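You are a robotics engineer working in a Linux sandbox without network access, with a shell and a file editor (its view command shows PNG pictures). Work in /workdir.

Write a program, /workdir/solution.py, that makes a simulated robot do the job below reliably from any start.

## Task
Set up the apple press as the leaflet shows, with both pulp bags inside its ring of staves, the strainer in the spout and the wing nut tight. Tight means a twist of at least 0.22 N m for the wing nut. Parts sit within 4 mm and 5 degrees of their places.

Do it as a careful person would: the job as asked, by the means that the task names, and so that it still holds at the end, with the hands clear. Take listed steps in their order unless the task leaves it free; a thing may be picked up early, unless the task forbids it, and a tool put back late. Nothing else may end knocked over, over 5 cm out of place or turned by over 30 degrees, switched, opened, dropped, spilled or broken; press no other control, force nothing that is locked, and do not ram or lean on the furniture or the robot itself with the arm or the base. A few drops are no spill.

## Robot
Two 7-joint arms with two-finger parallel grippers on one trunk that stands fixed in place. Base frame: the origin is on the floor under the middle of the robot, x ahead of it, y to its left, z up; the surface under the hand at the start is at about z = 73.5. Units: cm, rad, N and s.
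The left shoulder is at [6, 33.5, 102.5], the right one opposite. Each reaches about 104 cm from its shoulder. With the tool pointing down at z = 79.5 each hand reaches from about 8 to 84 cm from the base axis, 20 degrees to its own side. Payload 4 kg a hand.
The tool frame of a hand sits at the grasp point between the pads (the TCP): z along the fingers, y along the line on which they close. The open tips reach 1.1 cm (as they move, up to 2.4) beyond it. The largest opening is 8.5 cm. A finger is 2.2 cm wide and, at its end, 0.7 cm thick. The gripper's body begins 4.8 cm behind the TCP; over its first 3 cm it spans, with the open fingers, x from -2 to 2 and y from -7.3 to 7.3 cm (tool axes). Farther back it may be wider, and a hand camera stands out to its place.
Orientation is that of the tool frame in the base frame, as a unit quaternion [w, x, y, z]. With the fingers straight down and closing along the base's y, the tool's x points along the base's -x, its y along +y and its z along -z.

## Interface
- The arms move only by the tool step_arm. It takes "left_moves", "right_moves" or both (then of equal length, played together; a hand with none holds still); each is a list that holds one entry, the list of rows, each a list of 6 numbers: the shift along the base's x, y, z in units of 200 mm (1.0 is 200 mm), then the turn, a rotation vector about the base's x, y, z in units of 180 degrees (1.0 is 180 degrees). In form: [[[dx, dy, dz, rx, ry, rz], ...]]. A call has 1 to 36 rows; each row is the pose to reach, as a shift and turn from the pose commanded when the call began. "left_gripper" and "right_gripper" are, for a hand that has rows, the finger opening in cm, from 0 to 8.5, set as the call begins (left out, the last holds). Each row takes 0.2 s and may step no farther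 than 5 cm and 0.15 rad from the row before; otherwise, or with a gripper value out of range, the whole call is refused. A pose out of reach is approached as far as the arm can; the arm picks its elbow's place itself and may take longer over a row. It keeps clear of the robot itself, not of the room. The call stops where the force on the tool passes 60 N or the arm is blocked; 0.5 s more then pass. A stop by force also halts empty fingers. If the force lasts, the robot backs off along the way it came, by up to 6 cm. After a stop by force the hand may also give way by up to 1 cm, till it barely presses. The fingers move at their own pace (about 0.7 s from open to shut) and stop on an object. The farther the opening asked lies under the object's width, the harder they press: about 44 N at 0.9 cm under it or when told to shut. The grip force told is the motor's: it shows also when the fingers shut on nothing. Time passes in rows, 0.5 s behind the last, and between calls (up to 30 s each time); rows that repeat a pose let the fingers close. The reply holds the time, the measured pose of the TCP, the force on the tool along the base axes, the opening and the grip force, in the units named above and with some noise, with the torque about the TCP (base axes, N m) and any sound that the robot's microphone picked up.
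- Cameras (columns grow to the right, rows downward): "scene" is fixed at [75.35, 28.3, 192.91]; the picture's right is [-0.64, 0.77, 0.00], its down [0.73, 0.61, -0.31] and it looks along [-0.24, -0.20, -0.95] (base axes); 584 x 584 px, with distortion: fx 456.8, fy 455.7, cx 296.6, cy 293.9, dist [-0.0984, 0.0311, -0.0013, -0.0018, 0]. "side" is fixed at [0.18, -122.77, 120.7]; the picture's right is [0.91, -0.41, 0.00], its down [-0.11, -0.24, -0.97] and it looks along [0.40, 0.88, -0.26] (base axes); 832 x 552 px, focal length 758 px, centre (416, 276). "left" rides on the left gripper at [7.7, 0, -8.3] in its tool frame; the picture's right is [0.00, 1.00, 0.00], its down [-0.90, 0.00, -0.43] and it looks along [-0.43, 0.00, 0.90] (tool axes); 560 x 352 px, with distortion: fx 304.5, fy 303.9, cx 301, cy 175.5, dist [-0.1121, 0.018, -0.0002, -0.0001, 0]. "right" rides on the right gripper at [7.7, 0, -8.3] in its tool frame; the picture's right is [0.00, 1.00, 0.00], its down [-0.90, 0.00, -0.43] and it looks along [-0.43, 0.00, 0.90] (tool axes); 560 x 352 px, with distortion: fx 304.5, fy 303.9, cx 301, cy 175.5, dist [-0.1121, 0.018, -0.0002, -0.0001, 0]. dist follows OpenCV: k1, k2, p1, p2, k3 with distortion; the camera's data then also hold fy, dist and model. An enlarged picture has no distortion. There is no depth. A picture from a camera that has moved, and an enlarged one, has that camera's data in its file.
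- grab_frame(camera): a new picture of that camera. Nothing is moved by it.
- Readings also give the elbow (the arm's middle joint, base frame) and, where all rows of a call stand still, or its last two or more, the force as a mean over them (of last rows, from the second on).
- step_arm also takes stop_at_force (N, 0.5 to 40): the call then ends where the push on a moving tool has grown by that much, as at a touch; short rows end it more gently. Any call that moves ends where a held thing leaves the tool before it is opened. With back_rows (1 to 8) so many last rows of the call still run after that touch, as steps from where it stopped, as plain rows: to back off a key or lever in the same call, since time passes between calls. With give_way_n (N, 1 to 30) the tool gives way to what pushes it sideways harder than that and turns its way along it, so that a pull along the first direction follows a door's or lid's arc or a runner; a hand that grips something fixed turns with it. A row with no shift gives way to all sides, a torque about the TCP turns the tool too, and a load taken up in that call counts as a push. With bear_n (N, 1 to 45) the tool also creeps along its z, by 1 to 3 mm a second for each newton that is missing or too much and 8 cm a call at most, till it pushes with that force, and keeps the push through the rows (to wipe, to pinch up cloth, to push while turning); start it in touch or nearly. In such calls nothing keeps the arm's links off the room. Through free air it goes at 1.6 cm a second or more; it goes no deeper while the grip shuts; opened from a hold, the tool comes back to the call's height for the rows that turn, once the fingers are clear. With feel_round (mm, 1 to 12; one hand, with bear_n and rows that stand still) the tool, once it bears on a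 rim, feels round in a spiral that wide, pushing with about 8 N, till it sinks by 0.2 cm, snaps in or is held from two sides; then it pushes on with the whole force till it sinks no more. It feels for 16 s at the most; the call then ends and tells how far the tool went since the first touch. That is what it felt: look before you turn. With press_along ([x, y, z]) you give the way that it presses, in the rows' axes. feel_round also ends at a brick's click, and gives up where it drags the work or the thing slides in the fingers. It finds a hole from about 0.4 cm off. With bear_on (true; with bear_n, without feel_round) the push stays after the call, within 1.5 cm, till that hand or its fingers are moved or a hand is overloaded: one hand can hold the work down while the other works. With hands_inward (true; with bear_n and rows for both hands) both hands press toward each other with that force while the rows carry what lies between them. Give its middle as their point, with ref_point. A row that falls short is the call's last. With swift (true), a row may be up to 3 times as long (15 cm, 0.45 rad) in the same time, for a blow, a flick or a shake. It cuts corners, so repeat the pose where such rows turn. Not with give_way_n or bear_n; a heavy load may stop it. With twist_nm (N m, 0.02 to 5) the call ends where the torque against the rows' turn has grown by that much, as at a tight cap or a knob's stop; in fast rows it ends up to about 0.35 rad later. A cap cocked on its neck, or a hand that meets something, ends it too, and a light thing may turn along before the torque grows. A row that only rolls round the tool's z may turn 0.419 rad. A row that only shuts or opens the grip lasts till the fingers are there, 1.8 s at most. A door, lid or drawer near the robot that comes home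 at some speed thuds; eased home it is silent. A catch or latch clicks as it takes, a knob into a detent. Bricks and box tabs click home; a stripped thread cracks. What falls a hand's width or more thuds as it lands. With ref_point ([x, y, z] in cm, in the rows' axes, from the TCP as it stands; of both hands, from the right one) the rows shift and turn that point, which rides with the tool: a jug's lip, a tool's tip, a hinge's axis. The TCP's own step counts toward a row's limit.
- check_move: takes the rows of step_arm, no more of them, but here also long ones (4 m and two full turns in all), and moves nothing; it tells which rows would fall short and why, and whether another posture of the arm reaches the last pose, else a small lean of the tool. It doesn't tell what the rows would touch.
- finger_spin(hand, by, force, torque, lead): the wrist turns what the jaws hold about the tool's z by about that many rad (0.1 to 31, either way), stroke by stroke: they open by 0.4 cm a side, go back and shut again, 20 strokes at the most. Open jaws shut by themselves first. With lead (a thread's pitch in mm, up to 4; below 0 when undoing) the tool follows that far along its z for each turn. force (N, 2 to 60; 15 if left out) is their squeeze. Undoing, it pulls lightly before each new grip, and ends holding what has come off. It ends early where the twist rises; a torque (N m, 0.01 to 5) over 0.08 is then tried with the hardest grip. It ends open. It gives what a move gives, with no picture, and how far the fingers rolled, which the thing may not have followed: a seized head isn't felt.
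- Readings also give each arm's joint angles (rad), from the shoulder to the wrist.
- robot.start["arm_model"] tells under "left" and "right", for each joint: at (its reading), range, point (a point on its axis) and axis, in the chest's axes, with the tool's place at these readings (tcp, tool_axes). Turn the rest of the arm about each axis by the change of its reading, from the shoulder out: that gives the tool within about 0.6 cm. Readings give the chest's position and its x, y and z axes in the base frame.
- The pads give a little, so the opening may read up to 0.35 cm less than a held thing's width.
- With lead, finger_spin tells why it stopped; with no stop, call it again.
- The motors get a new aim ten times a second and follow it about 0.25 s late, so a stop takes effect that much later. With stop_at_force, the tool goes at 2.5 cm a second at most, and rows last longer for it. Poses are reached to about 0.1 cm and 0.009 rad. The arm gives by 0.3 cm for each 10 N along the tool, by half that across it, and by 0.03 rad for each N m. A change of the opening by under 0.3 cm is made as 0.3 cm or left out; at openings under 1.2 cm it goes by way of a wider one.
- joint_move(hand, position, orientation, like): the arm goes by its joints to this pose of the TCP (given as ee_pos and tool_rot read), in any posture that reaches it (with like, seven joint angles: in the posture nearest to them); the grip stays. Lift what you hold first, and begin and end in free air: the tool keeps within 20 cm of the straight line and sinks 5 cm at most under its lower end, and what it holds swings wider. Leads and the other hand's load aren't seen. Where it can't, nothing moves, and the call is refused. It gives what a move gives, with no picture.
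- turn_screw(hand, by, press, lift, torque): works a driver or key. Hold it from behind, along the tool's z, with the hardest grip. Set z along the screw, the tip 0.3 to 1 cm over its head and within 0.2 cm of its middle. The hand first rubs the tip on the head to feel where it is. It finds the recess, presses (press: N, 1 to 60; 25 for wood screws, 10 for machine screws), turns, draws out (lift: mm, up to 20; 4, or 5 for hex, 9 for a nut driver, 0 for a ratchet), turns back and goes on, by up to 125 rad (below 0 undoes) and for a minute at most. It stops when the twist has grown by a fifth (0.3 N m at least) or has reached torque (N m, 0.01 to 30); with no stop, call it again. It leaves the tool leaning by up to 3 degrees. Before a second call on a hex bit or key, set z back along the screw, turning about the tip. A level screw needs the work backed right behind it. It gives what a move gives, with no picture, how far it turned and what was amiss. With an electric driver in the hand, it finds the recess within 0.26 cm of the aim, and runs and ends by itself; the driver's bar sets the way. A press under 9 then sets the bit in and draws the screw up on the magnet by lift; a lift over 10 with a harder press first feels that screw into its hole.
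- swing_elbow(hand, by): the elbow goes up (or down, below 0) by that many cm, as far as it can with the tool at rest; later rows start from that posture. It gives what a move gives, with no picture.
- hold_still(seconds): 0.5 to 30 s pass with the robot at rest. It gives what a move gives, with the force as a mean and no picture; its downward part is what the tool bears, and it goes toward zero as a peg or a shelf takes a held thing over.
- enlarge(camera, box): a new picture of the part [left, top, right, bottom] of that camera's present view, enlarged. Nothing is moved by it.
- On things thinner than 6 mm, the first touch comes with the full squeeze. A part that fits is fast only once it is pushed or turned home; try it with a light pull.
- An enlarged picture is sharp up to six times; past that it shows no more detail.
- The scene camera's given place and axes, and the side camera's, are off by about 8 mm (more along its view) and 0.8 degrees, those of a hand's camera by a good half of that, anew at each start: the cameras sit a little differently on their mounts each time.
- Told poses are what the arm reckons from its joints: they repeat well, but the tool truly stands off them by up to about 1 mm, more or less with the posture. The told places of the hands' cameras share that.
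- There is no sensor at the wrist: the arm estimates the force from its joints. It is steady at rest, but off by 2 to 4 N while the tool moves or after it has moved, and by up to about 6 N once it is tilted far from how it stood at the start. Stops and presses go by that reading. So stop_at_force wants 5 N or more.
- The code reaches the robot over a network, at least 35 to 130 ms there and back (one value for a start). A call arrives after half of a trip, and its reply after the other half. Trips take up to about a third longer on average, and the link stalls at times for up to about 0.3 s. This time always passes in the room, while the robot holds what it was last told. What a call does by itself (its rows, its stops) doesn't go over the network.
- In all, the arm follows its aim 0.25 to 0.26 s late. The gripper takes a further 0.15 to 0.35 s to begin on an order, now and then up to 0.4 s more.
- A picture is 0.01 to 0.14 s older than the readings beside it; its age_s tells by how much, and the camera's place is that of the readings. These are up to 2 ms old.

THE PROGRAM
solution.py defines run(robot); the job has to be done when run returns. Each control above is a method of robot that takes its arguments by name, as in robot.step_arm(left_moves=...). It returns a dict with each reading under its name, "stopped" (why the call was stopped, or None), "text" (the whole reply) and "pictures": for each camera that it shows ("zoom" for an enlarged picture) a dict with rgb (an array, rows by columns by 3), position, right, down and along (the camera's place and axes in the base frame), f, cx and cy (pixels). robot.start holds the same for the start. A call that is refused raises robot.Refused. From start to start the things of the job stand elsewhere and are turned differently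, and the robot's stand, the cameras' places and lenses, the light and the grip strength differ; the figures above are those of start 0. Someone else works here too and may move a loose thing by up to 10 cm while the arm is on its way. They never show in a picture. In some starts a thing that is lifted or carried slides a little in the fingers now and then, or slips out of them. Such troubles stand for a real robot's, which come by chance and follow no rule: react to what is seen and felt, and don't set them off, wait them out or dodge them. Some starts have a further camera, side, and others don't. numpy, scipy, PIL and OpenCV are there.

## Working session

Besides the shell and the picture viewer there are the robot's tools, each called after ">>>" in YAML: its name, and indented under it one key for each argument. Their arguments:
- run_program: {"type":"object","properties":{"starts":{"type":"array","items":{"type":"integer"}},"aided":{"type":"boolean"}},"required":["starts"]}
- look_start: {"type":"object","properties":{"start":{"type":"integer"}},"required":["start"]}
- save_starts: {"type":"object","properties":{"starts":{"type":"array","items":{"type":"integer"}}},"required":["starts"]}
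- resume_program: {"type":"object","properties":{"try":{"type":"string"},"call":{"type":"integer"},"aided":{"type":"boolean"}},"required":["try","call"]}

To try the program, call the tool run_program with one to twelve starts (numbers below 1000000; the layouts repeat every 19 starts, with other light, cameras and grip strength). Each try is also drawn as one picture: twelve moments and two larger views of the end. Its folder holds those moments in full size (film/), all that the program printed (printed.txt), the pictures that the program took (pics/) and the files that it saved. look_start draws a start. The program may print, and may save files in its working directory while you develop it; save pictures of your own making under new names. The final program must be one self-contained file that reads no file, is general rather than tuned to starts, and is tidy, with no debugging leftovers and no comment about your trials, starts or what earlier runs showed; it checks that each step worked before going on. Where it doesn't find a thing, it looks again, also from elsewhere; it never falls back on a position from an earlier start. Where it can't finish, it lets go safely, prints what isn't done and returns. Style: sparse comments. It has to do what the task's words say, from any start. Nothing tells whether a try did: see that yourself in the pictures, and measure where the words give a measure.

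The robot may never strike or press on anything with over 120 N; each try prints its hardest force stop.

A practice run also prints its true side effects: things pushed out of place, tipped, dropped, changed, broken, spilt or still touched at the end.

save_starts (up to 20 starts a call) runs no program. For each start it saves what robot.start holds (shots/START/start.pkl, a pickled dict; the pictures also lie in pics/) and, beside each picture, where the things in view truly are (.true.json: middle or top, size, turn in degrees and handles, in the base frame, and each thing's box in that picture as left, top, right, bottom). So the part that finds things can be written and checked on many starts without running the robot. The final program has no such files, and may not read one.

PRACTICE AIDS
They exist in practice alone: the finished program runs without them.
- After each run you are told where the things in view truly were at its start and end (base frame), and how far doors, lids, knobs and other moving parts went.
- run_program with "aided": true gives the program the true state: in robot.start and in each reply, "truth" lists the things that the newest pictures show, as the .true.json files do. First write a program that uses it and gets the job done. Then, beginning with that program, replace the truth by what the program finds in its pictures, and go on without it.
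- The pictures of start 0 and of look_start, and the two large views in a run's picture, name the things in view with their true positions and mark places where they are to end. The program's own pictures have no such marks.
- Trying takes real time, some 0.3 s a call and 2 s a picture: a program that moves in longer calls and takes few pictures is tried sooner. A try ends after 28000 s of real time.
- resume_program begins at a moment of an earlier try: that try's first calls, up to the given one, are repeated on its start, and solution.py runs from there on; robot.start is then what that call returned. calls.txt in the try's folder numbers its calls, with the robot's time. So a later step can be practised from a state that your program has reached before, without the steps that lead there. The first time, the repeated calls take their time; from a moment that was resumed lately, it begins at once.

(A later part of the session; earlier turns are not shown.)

```bash
cd /workdir; wc -l src/*.py; cat src/00_head.py src/10_arm.py src/20_parts.py
```

```text
  138 src/00_head.py
  166 src/10_arm.py
  258 src/20_parts.py
  279 src/30_vision.py
  127 src/35_hunt.py
  113 src/40_motion.py
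  137 src/45_grasps.py
  183 src/50_scene.py
  360 src/60_job.py
 1761 total
"""Sets up the apple press: strainer, bags, staves, hoop, plate, block, washer, wing nut."""
import collections
import contextlib
import functools
import itertools

import cv2
import numpy as np
from scipy.spatial import ConvexHull
from scipy.spatial.transform import Rotation

PI = np.pi
rad = np.radians
inv = np.linalg.inv
UP = np.array([0.0, 0.0, 1.0])
TABLE = 73.5


class Trouble(Exception):
    """A step did not work out; the job may try it again."""


class Hopeless(Exception):
    """The job cannot be finished."""


class Astray(Trouble):
    """A thing is not where it was taken to be."""

    def __init__(self, thing, how):
        super().__init__("the %s %s" % (thing.shape.name, how))
        self.thing = thing


# ---------------------------------------------------------------- geometry (cm, rad; poses are 4 x 4)

def rot_z(a):
    c, s = np.cos(a), np.sin(a)
    return np.array([[c, -s, 0], [s, c, 0], [0, 0, 1.0]])


def rot_y(a):
    c, s = np.cos(a), np.sin(a)
    return np.array([[c, 0, s], [0, 1.0, 0], [-s, 0, c]])


def rot_v(v):
    return cv2.Rodrigues(np.array(v, float))[0]


def log_r(R):
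    return Rotation.from_matrix(R).as_rotvec()


def wrap(a, period=2 * PI):
    return (a + period / 2) % period - period / 2


def norm(v):
    return float(np.linalg.norm(v))


def unit(v):
    return v / norm(v)


def pose(p=(0, 0, 0), R=np.eye(3)):
    T = np.eye(4)
    T[:3, :3], T[:3, 3] = R, p
    return T


def flat(x=0.0, y=0.0, z=0.0, yaw=0.0):
    return pose((x, y, z), rot_z(yaw))


def pos(T):
    return T[:3, 3]


def yaw_of(T):
    return np.arctan2(T[1, 0], T[0, 0])


def tilt_of(T):
    return np.arccos(np.clip(T[2, 2], -1, 1))


def apply(T, points):
    return np.asarray(points, float) @ T[:3, :3].T + T[:3, 3]


def shifted(T, shift):
    return pose(pos(T) + shift, T[:3, :3])


def raised(T, height):
    return shifted(T, height * UP)


def turned(T, turn, point):
    """T turned by a rotation vector about a point."""
    R = rot_v(turn)
    return pose(point + R @ (pos(T) - point), R @ T[:3, :3])


def twisted(T, twist, point):
    return shifted(turned(T, twist[3:], point), twist[:3])


def difference(A, B):
    """Shift and rotation vector that lead from A to B."""
    return pos(B) - pos(A), log_r(B[:3, :3] @ A[:3, :3].T)


def blend(A, B, t):
    shift, turn = difference(A, B)
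    return pose(pos(A) + t * shift, rot_v(t * turn) @ A[:3, :3])


def between(stations, step, turn_step):
    """Poses in short steps from the first station through the others."""
    poses = []
    for A, B in zip(stations, stations[1:]):
        shift, turn = difference(A, B)
        n = int(max(norm(shift) / step, norm(turn) / turn_step)) + 1
        poses += [blend(A, B, k / n) for k in range(1, n + 1)]
    return poses


def grid(centre, half, step):
    half = np.broadcast_to(half, 2)
    return np.array(list(itertools.product(*[c + np.arange(-h, h + 1e-6, step) for c, h in zip(centre[:2], half)])))


def hand_rot(yaw, pitch=0.0):
    """Fingers down, camera behind the heading yaw; pitch swings the fingers under the camera."""
    return rot_z(yaw) @ rot_y(pitch) @ np.diag([-1.0, 1.0, -1.0])


# ---------------------------------------------------------------- arms

CAMERA_PITCH = np.arcsin(0.43)
MOUNT = pose((7.7, 0.0, -8.3), rot_y(-CAMERA_PITCH) @ rot_z(PI / 2))
WIDE = 8.5


def reach(gap):
    """How far the finger tips stand beyond the TCP at this opening."""
    return 2.42 - 5.7 * (1 - np.sqrt(1 - ((gap / 2 - 0.6) / 5.7) ** 2))


def floats(values):
    return [float(v) for v in values]


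class Arm:
    def __init__(self, robot, side):
        self.robot, self.side = robot, side
        self.sign = 1.0 if side == "left" else -1.0
        self.mirror = np.diag([1.0, self.sign, 1.0])
        model = robot.start["arm_model"][side]
        points = np.array(model["point"])
        self.shoulder = points[1] + robot.start["chest position"]
        self.upper, self.fore = norm(points[3] - points[1]), norm(points[5] - points[3])
        self.hand = norm(points[5] - model["tcp"])
        self.low, self.high = np.array(model["range"]).T
        self.lens = robot.start["pictures"][side]
        self.cam_error, self.calibrated = np.eye(4), False
        self.held, self.held_gap = None, 0.0
        self.read(robot.start)

    def read(self, reply, aim=None):
        s = self.side
        w, x, y, z = reply[s + "_tool_rot"]
        self.T = pose(reply[s + "_ee_pos"], Rotation.from_quat([x, y, z, w]).as_matrix())
        self.q = np.array(reply[s + "_joint angles"], float)
        self.torque = np.array(reply[s + "_torque"], float)
        self.gap = float(np.clip(reply[s + "_finger_gap"], 0, WIDE))
        self.stopped = reply["stopped"]
        self.aim = aim if aim is not None and not self.stopped and norm(pos(aim) - pos(self.T)) < 0.3 else self.T
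        if self.held and self.gap < self.held_gap - min(0.8, 0.6 * self.held_gap):
            raise Astray(self.let_go(), "slipped out of the fingers")

    @property
    def body(self):
        return Thing(hand_shape(round(self.gap, 1)), self.T)

    def let_go(self):
        thing, self.held = self.held, None
        thing.put(thing.T)
        return thing

    def expect(self, T):
        if norm(pos(T) - pos(self.T)) > 1.5:
            raise Trouble("the %s arm was held up" % self.side)

    def forward(self, q):
        R = rot_z(-q[0]) @ rot_y(q[1])
        p = self.upper * R[:, 2]
        R = R @ rot_z(q[2]) @ rot_y(q[3])
        p = p + self.fore * R[:, 2]
        R = R @ rot_z(q[4]) @ rot_y(q[5]) @ rot_z(q[6] + PI)
        M = self.mirror
        return pose(self.shoulder + M @ (p + self.hand * R[:, 2]), M @ R @ M)

    def solve(self, T):
        """Joint angles with the elbow up and a cost that grows near the limits, or (None, inf)."""
        M, R = self.mirror, T[:3, :3]
        w = M @ (pos(T) - self.hand * R[:, 2] - self.shoulder)
        d, a, b = norm(w), self.upper, self.fore
        if not 26.0 < d < a + b - 0.5:
            return None, np.inf
        u = w / d
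        up = unit(UP - u[2] * u)
        aside = np.cross(up, u)
        along = (a * a - b * b + d * d) / (2 * d)
        best = None, np.inf
        for swivel in (0.3, 0.0, 0.6, -0.3, 0.9):
            e = along * u + np.sqrt(a * a - along ** 2) * (np.cos(swivel) * up + np.sin(swivel) * aside)
            q1, q2 = -np.arctan2(e[1], e[0]), np.arccos(e[2] / a)
            F = rot_z(-q1) @ rot_y(q2)
            f = F.T @ (w - e) / b
            q3, q4 = np.arctan2(f[1], f[0]), np.arccos(min(f[2], 1))
            W = (F @ rot_z(q3) @ rot_y(q4)).T @ M @ R @ M
            q5, q6 = np.arctan2(W[1, 2], W[0, 2]), np.arccos(min(W[2, 2], 1))
            q = np.array([q1, q2, q3, q4, q5, q6, wrap(np.arctan2(W[2, 1], -W[2, 0]) - PI)])
            room = np.minimum(q - self.low, self.high - q)
            if room.min() < 0.1:
                continue
            tight = np.maximum(0, 1 - np.append(room, (q2, q6, 0.8 * (q4 - 0.15))) / 0.45)
            cost = 3 * (tight ** 2).sum() + 0.5 * (swivel - 0.3) ** 2 + 0.3 * max(0, abs(q5) - 1.2) ** 2
            if cost < best[1]:
                best = q, cost
            if cost < 0.05:
                break
        return best

    def arc(self, A, q0, B, q1):
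        """The poses that the hand passes when the joints turn evenly."""
        errors = pos(A) - pos(self.forward(q0)), pos(B) - pos(self.forward(q1))
        for t in np.linspace(0, 1, int(abs(q1 - q0).max() / 0.09 + norm(pos(B) - pos(A)) / 5) + 2):
            yield shifted(self.forward(q0 + t * (q1 - q0)), (1 - t) * errors[0] + t * errors[1])

    def swing(self, goal, q):
        """Follows the arc in legs so nearly straight that the robot does not pick another way."""
        poses = list(self.arc(self.T, self.q, goal, q))[:-1] + [goal]
        joints, points = np.linspace(self.q, q, len(poses)), np.array([pos(T) for T in poses])
        bulge = np.linalg.norm((points - np.linspace(points[0], points[-1], len(poses))) * [1, 1, 2.5], axis=1).max()
        legs = np.array_split(np.arange(1, len(poses)), int(np.sqrt(bulge / 11)) + 1)
        while legs:
            leg = legs.pop(0)
            T = poses[leg[-1]]
            x, y, z, w = Rotation.from_matrix(T[:3, :3]).as_quat()
            try:
                self.read(self.robot.joint_move(hand=self.side, position=floats(pos(T)), orientation=floats((w, x, y, z)),
                                                like=floats(joints[leg[-1]])), T)
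            except self.robot.Refused:
                if len(leg) > 4:
                    legs[:0] = np.array_split(leg, 2)
                    continue
                self.move(*[poses[i] for i in leg], step=4)
            self.expect(T)

    def play(self, poses, grip=None, **options):
        """One call through these TCP poses."""
        steps = [difference(self.aim, T) for T in poses]
        options[self.side + "_moves"] = [[floats(np.r_[shift / 20, turn / PI]) for shift, turn in steps]]
        if grip is not None:
            options[self.side + "_gripper"] = float(np.clip(grip, 0, WIDE))
        self.read(self.robot.step_arm(**options), poses[-1])

    def move(self, *stations, step=2.5, **options):
        """Straight lines through these poses."""
        poses = between([self.aim, *stations], step, 0.1)
        while poses:
            self.play(poses[:35] + poses[:35][-1:], **options)
            poses = [] if self.stopped else poses[35:]

    def settle(self, T, tolerance=0.06):
        for _ in range(3):
            shift, turn = difference(self.T, T)
            if norm(shift * [1, 1, 0.5]) < tolerance and norm(turn) < 0.007:
                return
            self.aim = blend(self.aim, self.T, 0.4)
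            self.move(T)

    def jaws(self, opening):
        if abs(opening - self.gap) > 0.2:
            self.play([self.aim] * 2, grip=opening)

    def view(self, points=None):
        """A picture of the hand's camera, enlarged round the given points."""
        if points is None:
            picture = self.robot.grab_frame(camera=self.side)["pictures"][self.side]
        else:
            size = np.array(self.lens["rgb"].shape[1::-1], float)
            q = apply(inv(self.T @ MOUNT @ self.cam_error), points)
            uv = np.clip(q[:, :2] / np.maximum(q[:, 2:], 1) * self.lens["f"] + [self.lens["cx"], self.lens["cy"]], 0, size)
            half = size / 2 * np.clip(((np.ptp(uv, axis=0) + 8) / size).max(), 0.2, 1)
            middle = np.clip((uv.min(0) + uv.max(0)) / 2, half, size - half)
            picture = self.robot.enlarge(camera=self.side, box=floats(np.r_[middle - half, middle + half]))["pictures"]["zoom"]
        return View(picture, pos(self.T), self.gap, self.cam_error, 0.15 if self.calibrated else 0.6)


# ---------------------------------------------------------------- shapes of the parts

def disc(r, n=48):
    a = np.arange(n) * 2 * PI / n
    return r * np.c_[np.cos(a), np.sin(a)]


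def oblong(hx, hy, x=0.0, y=0.0):
    return np.array([[-hx, -hy], [hx, -hy], [hx, hy], [-hx, hy]]) + [x, y]


def stack(*layers):
    """Corners of a convex solid from (outline, height) layers."""
    return np.vstack([np.c_[xy, np.full(len(xy), z)] for xy, z in layers])


def prism(xy, z0, z1):
    return stack((xy, z0), (xy, z1))


def drum(r, z0, z1, bevel):
    return stack((disc(r - bevel), z0), (disc(r), z0 + bevel), (disc(r), z1 - bevel), (disc(r - bevel), z1))


def bar(hx, hy, height, bevel):
    end, side = oblong(hx - bevel, hy - bevel), oblong(hx, hy)
    return stack((end, 0), (side, bevel), (side, height - bevel), (end, height))


def along(points, spacing, closed=True, measure=None):
    """Evenly spaced points on a polyline, with its direction there."""
    points = np.asarray(points, float)
    measure = points if measure is None else measure
    if closed:
        points, measure = np.vstack([points, points[:1]]), np.vstack([measure, measure[:1]])
    s = np.r_[0, np.cumsum(np.linalg.norm(np.diff(measure, axis=0), axis=1))]
    n = int(np.clip(s[-1] / spacing, 2, 400))
    at = (np.arange(n) + 0.5) * s[-1] / n
    i = np.searchsorted(s, at) - 1
    d = points[i + 1] - points[i]
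    return points[i] + d * ((at - s[i]) / (s[i + 1] - s[i]))[:, None], d / np.linalg.norm(d, axis=1)[:, None]


def crease(xy, z, spacing, shade=0, closed=True):
    """An edge seen from above: point, direction and shade (1: brighter on its left, -1: darker)."""
    P, D = along(np.c_[xy, np.full(len(xy), z)], spacing, closed)
    return np.c_[P, D, np.full(len(P), shade)]


def border(xy, z0, z1, spacing, closed=True):
    """An upright wall round the left of a polyline: point, outward normal, foot and top."""
    P, D = along(xy, spacing, closed)
    return np.c_[P, D[:, 1], -D[:, 0], np.tile([z0, z1], (len(P), 1))]


def turn_creases(E, a):
    return np.c_[E[:, :3] @ rot_z(a).T, E[:, 3:6] @ rot_z(a).T, E[:, 6]]


def box(hx, hy, z0, z1, x=0.0, y=0.0):
    return [0, x, y, hx, hy, z0, z1]


def ring(r0, r1, z0, z1, x=0.0, y=0.0):
    return [1, x, y, r0 or -r1, r1, z0, z1]


def skin(block):
    kind, x, y, a, b, z0, z1 = block
    xy = disc(b, 4 * int(np.clip(1.5 * b, 2, 12))) if kind else np.vstack([oblong(a, b), along(oblong(a, b), 1.5)[0]])
    return stack(*[(xy + [x, y], z) for z in np.linspace(z0, z1, int((z1 - z0) / 2) + 2)])


def spins(period):
    return [flat(yaw=a) for a in np.arange(0, 2 * PI - 0.01, period or rad(15))]


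class Posture:
    """How a thing rests on the table: the borders and some inner points that show from above."""

    def __init__(self, borders, core=(), period=2 * PI, local=np.eye(4)):
        self.borders, self.core, self.period, self.local = np.vstack(borders), np.array(core, float), period, local


class Shape:
    """bulk is the room taken; solids (by their outlines) and creases give the edges to fit."""

    def __init__(self, name, bulk, solids=(), creases=(), posture=None, colour="warm", period=2 * PI, reversible=False):
        self.name, self.solids, self.posture, self.colour = name, list(solids), posture, colour
        self.period, self.reversible = period, reversible
        self.bulk = np.array(bulk, float)
        self.creases = np.vstack(creases) if creases else np.zeros((0, 7))
        self.cloud = np.vstack([skin(b) for b in self.bulk])
        self.low, self.high = self.cloud.min(0), self.cloud.max(0)
        self.middle = (self.low + self.high) / 2
        self.radius = np.linalg.norm(self.cloud - self.middle, axis=1).max()
        self.flip = pose(self.high[2] * UP, np.diag([1.0, -1.0, -1.0]))

    def distance(self, P):
        """Signed distance of points in the shape's frame from its bulk."""
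        kind, x, y, a, b, z0, z1 = self.bulk.T
        x, y, z = P[..., :1] - x, P[..., 1:2] - y, P[..., 2:]
        r = np.hypot(x, y)
        d = np.array([np.where(kind, a - r, abs(x) - a), np.where(kind, r - b, abs(y) - b), np.maximum(z0 - z, z - z1)])
        return (np.sqrt((np.maximum(d, 0) ** 2).sum(0)) + np.minimum(d.max(0), 0)).min(-1)

    def likes(self, T):
        """The poses in which the shape looks the same as at T."""
        return [P @ S for P in (T, T @ self.flip)[:1 + self.reversible] for S in spins(self.period)]

    def head_up(self, T):
        return T @ self.flip if self.reversible and T[2, 2] < 0 else T

    def foot(self, T):
        """The height of the lowest point over the table."""
        return apply(T, self.cloud)[:, 2].min() - TABLE


class Thing:
    """A shape at a pose; it moves along with its holder, in which it may fill a place."""

    def __init__(self, shape, local, holder=None, place=None):
        self.shape, self.local, self.holder, self.place = shape, local, holder, place

    @property
    def T(self):
        return self.holder.T @ self.local if self.holder else self.local

    @property
    def middle(self):
        return apply(self.T, self.shape.middle)

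    def put(self, T, holder=None, place=None):
        self.local, self.holder, self.place = inv(holder.T) @ T if holder else T, holder, place

    def move(self, T):
        self.put(T, self.holder, self.place)

    def surround(self, margin):
        return np.vstack([apply(self.T, self.shape.cloud) + [x, y, 0] for x, y in disc(margin, 4)])


def clearance(shape, T, things, enough):
    """The least distance between a shape and these things, if that is less than enough."""
    least = enough
    for thing in things:
        other, M = thing.shape, inv(T) @ thing.T
        if least < -1 or shape.distance(apply(M, other.middle)) > other.radius + least:
            continue
        for A, B, N in ((shape, other, M), (other, shape, inv(M))):
            P = apply(N, B.cloud)
            P = P[(abs(P - A.middle) < A.high - A.middle + least).all(1)]
            if len(P):
                least = min(least, A.distance(P).min())
    return least


@functools.lru_cache(None)
def hand_shape(gap):
    """Fingers, knuckles, body, wrist and camera in the tool frame."""
    tip, g = reach(gap), gap / 2
    parts = [(1.1, g, g + 0.7, tip - 0.65, tip), (1.1, g, g + 1.33, tip - 4, tip - 0.65),
             (1.3, g, g + 3.1, tip - 5, tip - 4), (1.4, min(g, 1.2), g + 3.7, tip - 5.8, tip - 5),
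             (1.4, min(g, 1.2), g + 4.3, -4.8, tip - 5.8)]
    fingers = [box(hx, (y1 - y0) / 2, z0, z1, 0, side * (y0 + y1) / 2) for hx, y0, y1, z0, z1 in parts for side in (1, -1)]
    return Shape("hand", fingers + [box(2.0, 5.8 + gap / 5.7, -7.8, -4.8), ring(0, 4.4, -25, -7.8), ring(0, 10, -37, -25),
                                    box(0.9, 1.8, -12, -7.8, -4.6), box(3.5, 1.8, -13.5, -7.4, 6.8), box(2.2, 4.8, -16.3, -13.5, 5.6)])


FLOOR, SOCKET_TOP, SPINDLE_TOP, RING_R, SLOT_X, BAG_X = 5.0, 7.2, 19.7, 6.0, 12.0, 2.8
SOCKET_ANGLES = rad(15 + 30 * np.arange(12))


def pan_creases():
    socket = np.vstack([crease(oblong(0.886, 1.385, RING_R), SOCKET_TOP, 0.55, 1),
                        crease(oblong(0.722, 1.221, RING_R), SOCKET_TOP, 0.55, -1)])
    out = [turn_creases(socket, a) for a in SOCKET_ANGLES]
    out += [crease(disc(10.6, 180)[6:-5], 6.88, 0.6, 0, False), crease(disc(10.09, 180)[6:-5], 6.88, 0.6, -1, False)]
    for s in (1, -1):
        out.append(crease([(10.7, 1.73 * s), (13.4, 1.73 * s)], 6.84, 0.25, 0, False))
        out += [crease([(x, 0.93 * s), (x, 1.33 * s)], 6.88, 0.1, -shade * s, False)
                for x, shade in ((11.5, 1), (11.7, -1), (12.3, 1), (12.5, -1))]
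    return out


def bag_outline(r, x):
    a = np.linspace(-1, 1, 25) * np.arccos(x / r)
    return r * np.c_[np.cos(a), np.sin(a)] - [BAG_X, 0]


def leaflet_border():
    rise = np.arange(1.0, 12, 1.5)
    sides = [np.c_[0.6 * rise, 21 * s + 0 * rise, 0 * rise, s + 0 * rise, rise, rise] for s in (1, -1)]
    return sides + [border([(0, 21), (0, -21)], 0.2, 0.2, 1.5, False)]


WING = np.array([(1.3, 0.47), (3.7, 1.13), (3.95, 1.39), (3.95, 2.77), (3.76, 3.12), (3.36, 3.3), (2.42, 3.3), (1.3, 2.07)])
LUG = np.array([(7.3, -0.68), (8.64, -0.68), (8.64, 0.68), (7.3, 0.68)])
BAG_LAYERS = [(4.35, 1.07, 0), (4.78, 0.77, 0.88), (4.88, 0.8, 2.2)]
RACK_HOLES = list(itertools.product((-5.4, 0, 5.4), (-2.6, 2.6)))
LYING = rot_v((-PI / 2, 0, 0))

PAN = Shape("pan", [ring(0, 10.4, 4.3, FLOOR), ring(10.1, 10.6, FLOOR, 6.9), ring(5.1, 7.0, FLOOR, SOCKET_TOP),
                    box(1.7, 1.73, 4.5, 6.85, SLOT_X), ring(0, 0.6, FLOOR, SPINDLE_TOP), box(5.0, 0.6, FLOOR, 5.7)]
            + [ring(0, 1.3, 0, 4.3, x, y) for x, y in disc(-10, 3)], [], pan_creases(),
            Posture([border(disc(10.5)[2:-1], 4.8, 6.9, 2.2, False),
                     border([(11.2, -1.73), (13.6, -1.73), (13.6, 1.73), (11.2, 1.73)], 4.8, 6.9, 0.8, False)], disc(9.8, 5)),
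            "red")
SPINDLE = Shape("spindle", [ring(0, 0.6, 17, SPINDLE_TOP)], [drum(0.6, 17, SPINDLE_TOP, 0.09)],
                [crease(disc(0.51), SPINDLE_TOP, 0.08)], period=0)
RACK = Shape("rack", [box(7.8, 5.0, 0, 2.4)], [prism(oblong(7.8, 5.0), 0, 2.4)],
             [crease(oblong(1.18, 0.68, x, y), 2.4, 0.35, -1) for x, y in RACK_HOLES],
             Posture([border(oblong(7.8, 5.0), 0, 2.4, 1.2)], disc(3, 5), PI), period=PI)
TRAY = Shape("tray", [box(5.0, 2.25, 0, 1.55)], [prism(oblong(5.0, 2.25), 0, 1.55)], [crease(oblong(1.37, 0.2, 2.5), 1.55, 0.15, -1)],
             Posture([border(oblong(5.0, 2.2), 0, 1.55, 0.8)], [(0, 1.2), (0, -1.2)], PI), period=PI)
JUG = Shape("jug", [ring(0, 7.5, 0, 28)], [], [], Posture([border(disc(5.6), 0, 12, 1.2)], disc(3, 5), 0), period=0)
LEAFLET = Shape("leaflet", [box(9 - 1.2 * k, 21.5, 0, 4 * k + 3, 8.5 + 1.2 * k) for k in range(7)], [], [],
                Posture(leaflet_border(), [(1, y) for y in (-20, -7, 7, 20)]), "paper")
STRAINER = Shape("strainer", [box(1.3, 0.15, 0, 3.8)], [bar(1.3, 0.155, 3.8, 0.045)], [crease(oblong(1.255, 0.11), 3.8, 0.08)],
                 period=PI)
BAG = Shape("pulp bag", [box(0.9, 4.5, 0.7, 5.3, -1.1), box(0.75, 4.0, 0, 6, -1.0), box(1.6, 3.2, 0.7, 5.3, -0.4),
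                         box(1.5, 2.2, 0, 6, -0.2), box(2.0, 1.8, 0.7, 5.3)],
            [stack(*[(bag_outline(r, x), h) for r, x, z in BAG_LAYERS for h in (z, 6 - z)])], [],
            Posture([border(bag_outline(4.75, 0.85), 0.5, 5.4, 0.7)], [(0, 0), (-0.8, 2), (-0.8, -2)]), reversible=True)
STAVE = Shape("stave", [box(1.1, 0.6, 0, 11)], [bar(1.1, 0.6, 11, 0.2)], [crease(oblong(0.9, 0.4), 11, 0.12)],
              period=PI, reversible=True)
LUGS = Shape("lugs", [box(0.8, 0.7, 0, 2.0, s * 7.85) for s in (1, -1)], [], [crease(s * LUG, 1.85, 0.1, 0, False) for s in (1, -1)])
HOOP = Shape("hoop", [ring(5.9, 7.15, 0, 1.9), *LUGS.bulk], [prism(s * LUG, 0.1, 1.93) for s in (1, -1)],
             [crease(disc(7.08, 120), 1.86, 0.4), crease(disc(5.89, 120), 1.86, 0.4)],
             Posture([border(disc(7.15), 0, 1.9, 2.0), border(disc(5.9)[::-1], 1.9, 0.3, 2.0)], period=0), "dark", PI)
PLATE = Shape("plate", [ring(0, 4.9, 0, 1.4), ring(0, 1.6, 0, 3.4)], [drum(4.9, 0, 1.4, 0.2), drum(1.6, 1.3, 3.4, 0.05)],
              [crease(disc(0.655), 3.4, 0.12, -1)], Posture([border(disc(4.9), 0, 1.3, 1.0)], disc(3, 5), 0), period=0)
BLOCK = Shape("block", [ring(0, 2.4, 0, 3.6)], [drum(2.4, 0, 3.6, 0.2)], [],
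              Posture([border(disc(2.4), 0.1, 3.5, 0.6)], disc(1.6, 5), 0), period=0, reversible=True)
WASHER = Shape("washer", [ring(0, 1.6, 0, 0.4)], [drum(1.61, 0, 0.4, 0.05)],
               [crease(disc(0.735), 0.4, 0.08), crease(disc(1.56), 0.4, 0.15)], period=0, reversible=True)
NUT = Shape("wing nut", [ring(0, 1.39, 0, 2.13), box(3.98, 0.35, 0.8, 2.13), *[box(1.15, 0.35, 2, 3.3, x) for x in (-2.83, 2.83)]],
            [drum(1.39, 0, 2.13, 0.11)] + [np.array([(s * x, y, z) for x, z in WING for y in (-0.35, 0.35)]) for s in (1, -1)],
            [crease(disc(0.8), 2.13, 0.15)],
            Posture([border(np.vstack([[(1.3, 0)], WING, WING[::-1] * [-1, 1], [(-1.3, 0)]]) - [0, 1.5], 1.2, 1.7, 0.55)],
                    [(0, -0.5), (2.8, 0.6), (-2.8, 0.6)], local=pose((0, -1.5, 1.4), LYING)), "red", PI)

# A place's depth is the way from first touch to home; a part may be let go at the heights in slack.
Place = collections.namedtuple("Place", "shape local depth push landmark slack", defaults=(13, None, (0,)))
ANYWHERE, ALOFT = Place(None, None, 1.4, 7), Place(None, None, 0)
PLACES = {
    PAN: [Place(STRAINER, flat(SLOT_X, 0, FLOOR, PI / 2), 1.9, 10, PAN, (0, 0.8)),
          *[Place(BAG, flat(0, s * (BAG_X + 0.05), FLOOR, s * PI / 2), 2.2, 13, PAN) for s in (1, -1)],
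          *[Place(STAVE, flat(yaw=a) @ flat(RING_R, 0, FLOOR, PI / 2), 2.2, 13, PAN) for a in SOCKET_ANGLES],
          Place(HOOP, flat(z=14.4, yaw=PI / 2), 1.6),
          Place(PLATE, flat(z=11.0), 8.7),
          Place(BLOCK, flat(z=14.4), 5.3),
          Place(WASHER, flat(z=18.0), 1.7, 8, SPINDLE, (0.45,)),
          Place(NUT, flat(z=19.38), 0.5, 7, SPINDLE)],
    RACK: [Place(STAVE, flat(x, y, 0.6), 1.8, 10, RACK) for x, y in RACK_HOLES],
    TRAY: [Place(STRAINER, flat(2.5, 0, 0.4), 1.15, 8, TRAY), Place(WASHER, flat(-2.5, 0, 2.4), 0.8, 8, TRAY)],
}
```

```bash
cd /workdir; cat src/40_motion.py src/45_grasps.py
```

```text
# ---------------------------------------------------------------- free paths and viewpoints

CLUTTER = Shape("whatever may have been moved", [box(90, 120, 0, 3.0, 60)])
CLUTTER.cloud = CLUTTER.cloud[:0]


class Bench:
    """The two arms among the things on the table."""

    def __init__(self, robot):
        self.left, self.right = self.arms = Arm(robot, "left"), Arm(robot, "right")
        self.things, self.lost, self.parked = [], [], set()

    def others(self, *apart):
        return [t for t in self.things if t not in apart and t not in self.lost]

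    def partner(self, arm):
        return self.left if arm is self.right else self.right

    def room(self, arm, gap, T, enough):
        """The clearance of a hand, with what it holds, at a pose."""
        things = self.others(arm.held) + [Thing(CLUTTER, flat(z=TABLE)), self.partner(arm).body]
        least = clearance(hand_shape(round(gap, 1)), T, things, enough)
        return clearance(arm.held.shape, T @ arm.held.local, things, least) if arm.held else least

    def ascent(self, arm, T, gap):
        """Poses up from T as far as the arm gets, leaning toward its shoulder or away where it needs that."""
        poses, axis, lean = [T], unit(np.cross(UP, arm.shoulder - pos(T))), 0
        limit = max(1.2, min(arm.solve(T)[1], 3) + 0.3)
        for height in np.arange(2.5, 127 - T[2, 3], 2.5):
            for lean in lean + np.array([0, 3, -3, 6, -6, 10, -10, 15, -15]):
                P = turned(raised(T, height), rad(lean) * axis, pos(T) + height * UP)
                if arm.solve(P)[1] < limit and (lean == 0 or self.room(arm, gap, P, 0.2) >= 0.2):
                    poses.append(P)
                    break
            else:
                break
        return poses

    def route(self, arm, goal, gap):
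        """The lowest way up, across by the joints and down that keeps clear of everything."""
        ends, best = (self.ascent(arm, arm.aim, arm.gap), self.ascent(arm, goal, gap)), (0, None)
        for level in np.arange(min(arm.T[2, 3], goal[2, 3], 120) + 1.2, 128, 2.5):
            up, down = [[T for T in poses if T[2, 3] < level] or poses[:1] for poses in ends]
            q0, q1 = arm.solve(up[-1])[0] if len(up) > 1 else arm.q, arm.solve(down[-1])[0]
            least = 3.5
            for T in arm.arc(up[-1], q0, down[-1], q1) if q1 is not None else ():
                least = self.room(arm, gap, T, least)
                if least <= best[0]:
                    break
            if least > best[0] and q1 is not None:
                best = least, (up, down[::-1], q1)
            if best[0] >= 3.5:
                break
        if best[0] <= max(0, 0.9 * min(self.room(arm, gap, T, 1) for T in (arm.T, goal))):
            raise Trouble("no free way for the %s arm" % arm.side)
        return best[1]

    def travel(self, arm, goal, gap=None, alone=True):
        """Takes a hand to a pose, with the other arm out of the way; gap is the opening to arrive with."""
        if alone:
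            self.park(self.partner(arm))
        self.parked.discard(arm)
        up, down, q = self.route(arm, goal, gap or arm.gap)
        while len(up) > 1:
            arm.move(*up[1:])
            arm.expect(up[-1])
            up, down, q = self.route(arm, goal, gap or arm.gap)
        arm.jaws(gap or arm.gap)
        arm.swing(down[0], q)
        if len(down) > 1:
            arm.move(*down[1:])
            arm.expect(goal)

    def park(self, arm):
        if arm not in self.parked:
            self.travel(arm, pose((30, 54 * arm.sign, 110), hand_rot(PI)), alone=False)
            self.parked.add(arm)

    def viewpoints(self, arm, point, distance, tilts=(0, 12, 24, 36), sides=(0,)):
        """Poses from which the hand's camera faces a point, as (cost, pose), cheapest first.

        The camera is tilted toward the shoulder, or so many degrees to a side of it."""
        axis, found = unit(np.cross(UP, arm.shoulder - point)), []
        for tilt, side, yaw in itertools.product(rad(tilts), rad(sides), rad(np.arange(0, 360, 20))):
            R = rot_v(tilt * rot_z(side) @ axis) @ hand_rot(yaw, CAMERA_PITCH) @ MOUNT[:3, :3]
            T = pose(point - distance * R[:, 2], R) @ inv(MOUNT)
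            q, cost = arm.solve(T)
            if cost < 1.5:
                found.append((cost + 2 * tilt - abs(side) + 0.1 * abs(q[4:] - arm.q[4:]).sum(), T))
        return (f for f in sorted(found, key=lambda f: f[0]) if self.room(arm, WIDE, f[1], 3.5) >= 3.5)

    def overlook(self, point, distance=34):
        """Brings a camera above a point and returns its arm."""
        options = [(cost + 0.3 * (arm in self.parked), T, arm) for arm in self.arms
                   for cost, T in itertools.islice(self.viewpoints(arm, point, distance), 1)]
        if not options:
            raise Trouble("no camera gets a view of the place")
        _, T, arm = min(options, key=lambda o: o[0])
        self.travel(arm, T, WIDE)
        return arm

    def look_round(self, point, distance, points=None):
        """Pictures of a place from above and from three sides."""
        arm = self.overlook(point, distance)
        views = [arm.view(points)]
        for sides in ((110, 85, 60), (0,), (-110, -85, -60)):
            for _, T in itertools.islice(self.viewpoints(arm, point, distance, (27, 37), sides), 1):
                self.travel(arm, T)
                views.append(arm.view(points))
        return views


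# ---------------------------------------------------------------- grasps

HOVER = 5.0
Grasp = collections.namedtuple("Grasp", "tool width before after cost")
# A part rests at T; the hand has it slack higher. It clears the site along pull and then up by rise, the open hand along way.
Site = collections.namedtuple("Site", "T holder place cost slack rise pull way", defaults=(None, ANYWHERE, 0, 0, HOVER, 0 * UP, UP))
Plan = collections.namedtuple("Plan", "cost arm thing grasp start goal onward", defaults=(None,))


def grasps(point, yaw, pad, openings, pitches, cost=0.0, frame=np.eye(4)):
    """Tool poses in a part's frame with the point pad behind the tips; openings: on the part, before and after."""
    rotations = [hand_rot(yaw, pitch) for pitch in rad(pitches)]
    return [Grasp(frame @ pose(point - R[:, 2] * (reach(openings[0]) - pad), R), *openings, cost) for R in rotations]


def by_faces(point, pad, openings, cost, pitches=np.arange(-180, 180, 22.5)):
    """Grasps that close along a part's z, from all round."""
    return [g for way in (1, -1) for g in grasps((0, 0, 0), 0, pad, openings, way * np.r_[pitches], cost, pose(point, rot_v((way * PI / 2, 0, 0))))]


def slanted(height, yaw, depth, openings, pitches, cost):
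    """Grasps for a lying part: the fingers' lower corners reach depth beyond its axis."""
    out = []
    for pitch, way in itertools.product(pitches, (1, -1)):
        point = rot_z(yaw) @ [way * (1.1 * np.cos(rad(pitch)) - depth), 0, height]
        out += grasps(point, yaw, 0, openings, [way * pitch], cost)
    return out


LEANS = np.array([0, -10, 10, -20, 20, -30, 30, -40, 40, 50])
SLANTS = np.array([40, 50, 60, 75, 90])
ALL_ROUND = np.arange(-180, 180, 22.5)
GRASPS = {
    STRAINER: grasps((0, 0, 3.2), PI / 2, 0.6, (2.6, 3.8, 3.3), LEANS) + grasps((0, 0, 3.2), 0, 0.6, (0.3, 1.8, 1.5), LEANS, 1)
    + slanted(2.6, PI / 2, 0.17, (2.6, 4.0, 3.3), SLANTS, 1),
    STAVE: grasps((0, 0, 10.2), 0, 0.85, (1.2, 2.6, 1.9), LEANS) + grasps((0, 0, 10.2), PI / 2, 0.85, (2.2, 3.4, 2.9), LEANS, 1.5)
    + [g for height, pitches, cost in ((8.8, SLANTS, 1), (7.0, (50, 70, 90), 2), (5.5, (70, 90), 2.5))
       for yaw, openings in ((PI / 2, (2.2, 3.6, 2.9)), (0, (1.2, 2.6, 1.9))) for g in slanted(height, yaw, 0.5, openings, pitches, cost)],
    BAG: [g for side, way, (off, before, cost) in itertools.product((1, -1), (1, -1), ((1.9, 5.6, 0), (2.3, 5.6, 0.4), (2.2, 4.3, 2)))
          for g in grasps((0, side * off, 5.0), way * PI / 2, 0.85, (3.9, before, 4.25), side * way * np.array([12, 20, 28, 36]), cost)]
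    + grasps((0, 0, 4.8), PI / 2, 0.85, (4.05, 5.6, 4.7), LEANS[:7], 1) + grasps((0, 0, 4.8), -PI / 2, 0.85, (4.05, 5.6, 4.7), LEANS[:7], 1)
    + [g for y, cost in ((2.2, 1), (-2.2, 1), (0, 1.5)) for g in by_faces((-0.3, y, 3), 0.9, (6.0, 7.4, 6.8), cost)],
    HOOP: [g for (yaw, cost), x in itertools.product(((PI, 0), (0, 2)), (8.35, 8.6)) for g in
           grasps((x, 0, 1.0), yaw, 0.6, (1.4, 3.0, 2.4), LEANS, cost + 2 * (x - 8.35))],
    PLATE: grasps((0, 0, 2.7), 0, 0.7, (3.2, 4.6, 3.9), LEANS) + by_faces((0, 3.9, 0.7), 0.9, (1.4, 2.8, 2.4), 2),
    BLOCK: grasps((0, 0, 2.5), 0, 1.0, (4.8, 6.4, 5.6), np.r_[LEANS, -50, 60, 70]) + by_faces((0, 0, 1.8), 0.6, (3.6, 5.0, 4.4), 1, [0]),
    WASHER: [g for tips, cost in ((-0.35, 0), (0, 1), (0.12, 3)) for g in grasps((0, 0, tips), 0, 0, (3.2, 4.4, 4.0), LEANS[:7], cost)],
    NUT: grasps((0, 0, 2.1), PI / 2, 0.7, (8.0, WIDE, WIDE), (60, 70, 50, 30, 10, 0))
    + grasps((0, 0, 2.1), PI / 2, 0.7, (8.0, WIDE, WIDE), (80, 90, 110, 135, -10, -30, -50, -60, -70, -90, -110, -135), 1.5)
    + grasps((0, 0, 1.3), 0, 0.7, (2.78, 4.2, 3.5), LEANS, 1) + grasps((2.9, 0, 2.1), 0, 0.7, (0.7, 2.2, 1.8), ALL_ROUND, 2)
    + by_faces((0, 0, 1.07), 0.7, (2.13, 3.4, 2.9), 1, (0, 12, -12)),
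}


def ways_off(tool):
    """The ways by which an open hand may come and go: up along the fingers' faces, or backward."""
    closing, ahead = tool[:3, 1], tool[:3, 2]
    return [unit(UP - closing[2] * closing), -ahead] if abs(closing[2]) < 0.7 else [unit(-ahead * [1, 1, 0])]


def hand_room(grasp, gap, site, things):
    """The clearance, up to 0.8, of a hand that opens so wide at a site, and its best way off."""
    tool = raised(site.T, site.slack) @ grasp.tool

    def least_along(opening, shifts, least):
        for shift in shifts:
            if least > 0:
                T = shifted(tool, shift) @ flat(z=reach(grasp.width) - reach(opening))
                least = clearance(hand_shape(opening), T, things, least)
        return least

    over_table = apply(tool @ flat(z=reach(grasp.width) - reach(gap)), hand_shape(gap).cloud)[:, 2].min() - TABLE
    room = least_along(gap, [0 * UP], min(0.8, over_table + 0.15))
    room = least_along(grasp.width, [site.pull + h * UP for h in (0.5, 2, 4, 7)], room)
    return max(((least_along(gap, np.outer((1.5, 3, HOVER, 8), way), room) - 0.03 * k, way)
                for k, way in enumerate(ways_off(tool))), key=lambda o: o[0])


def shaft(shape, T, things):
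    """How far a part has to rise from this pose to be clear of the other things."""
    return next((h + 1 for h in range(26, 5, -1) if clearance(shape, raised(T, h), things, 1.2) < 1.2), 6)


def starts_of(thing, pan):
    """The thing's site, in each of its like poses; from under the pan it is drawn out sideways."""
    pull = 0 * UP
    while thing.middle[2] < TABLE + 4 and any(clearance(thing.shape, shifted(thing.T, pull + h * UP), [pan], 0.5) < 0.3
                                              for h in range(2, 8)):
        pull += unit((thing.middle - pos(pan.T)) * [1, 1, 0])
    return [Site(T, thing.holder, thing.place or ANYWHERE, pull=pull) for T in thing.shape.likes(thing.T)]


def goals_of(shape, sites, things):
    """Every way to set a part at one of these sites."""
    goals = []
    for site in sites:
        if site.holder:
            site = site._replace(rise=shaft(shape, site.T, things))
        poses = [site.T @ spin for spin in spins(0)] if site.place.landmark is SPINDLE else shape.likes(site.T)
        goals += [site._replace(T=T, slack=slack, cost=site.cost + 3 * k) for k, slack in enumerate(site.place.slack) for T in poses]
    return goals


def best_site(arm, grasp, gap, sites, things, bound):
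    """The site at which a hand works most easily with this grasp, and the cost; None if that is over bound."""
    options = []
    for site in sites:
        tool = raised(site.T, site.slack) @ grasp.tool
        lean = PI - tilt_of(tool)
        cost = site.cost + lean * (lean + 0.3)
        if lean < rad(95) and cost < bound:
            options.append((cost, arm.solve(tool)[1], tool, site))
    best = bound, None
    for cost, strain, tool, site in sorted(options, key=lambda o: o[0] + o[1]):
        if cost + strain >= best[0]:
            break
        cost += max(strain, arm.solve(shifted(tool, site.pull + site.rise * UP))[1])
        if cost < best[0]:
            room, way = hand_room(grasp, gap, site, things)
            if room > 0.08 and cost + 4 * (0.8 - room) ** 2 < best[0]:
                best = cost + 4 * (0.8 - room) ** 2, site._replace(way=way)
    return best


def plan_move(holds, thing, starts, goals, things):
    """The cheapest way to bring a part to one of the goals, or None; holds lists (arm, grasp, cost)."""
    best, alone = Plan(16.0, *[None] * 5), [Thing(thing.shape, np.eye(4))]
    for arm, grasp, cost in holds:
        if cost < best.cost and clearance(hand_shape(grasp.before), grasp.tool, alone, 1) > 0.04:
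            taking, start = best_site(arm, grasp, grasp.before, starts, things, best.cost - cost)
            if start:
                setting, goal = best_site(arm, grasp, grasp.after, goals, things, best.cost - cost - taking)
                if goal:
                    best = Plan(cost + taking + setting, arm, thing, grasp, start, goal)
    return best if best.arm else None
```

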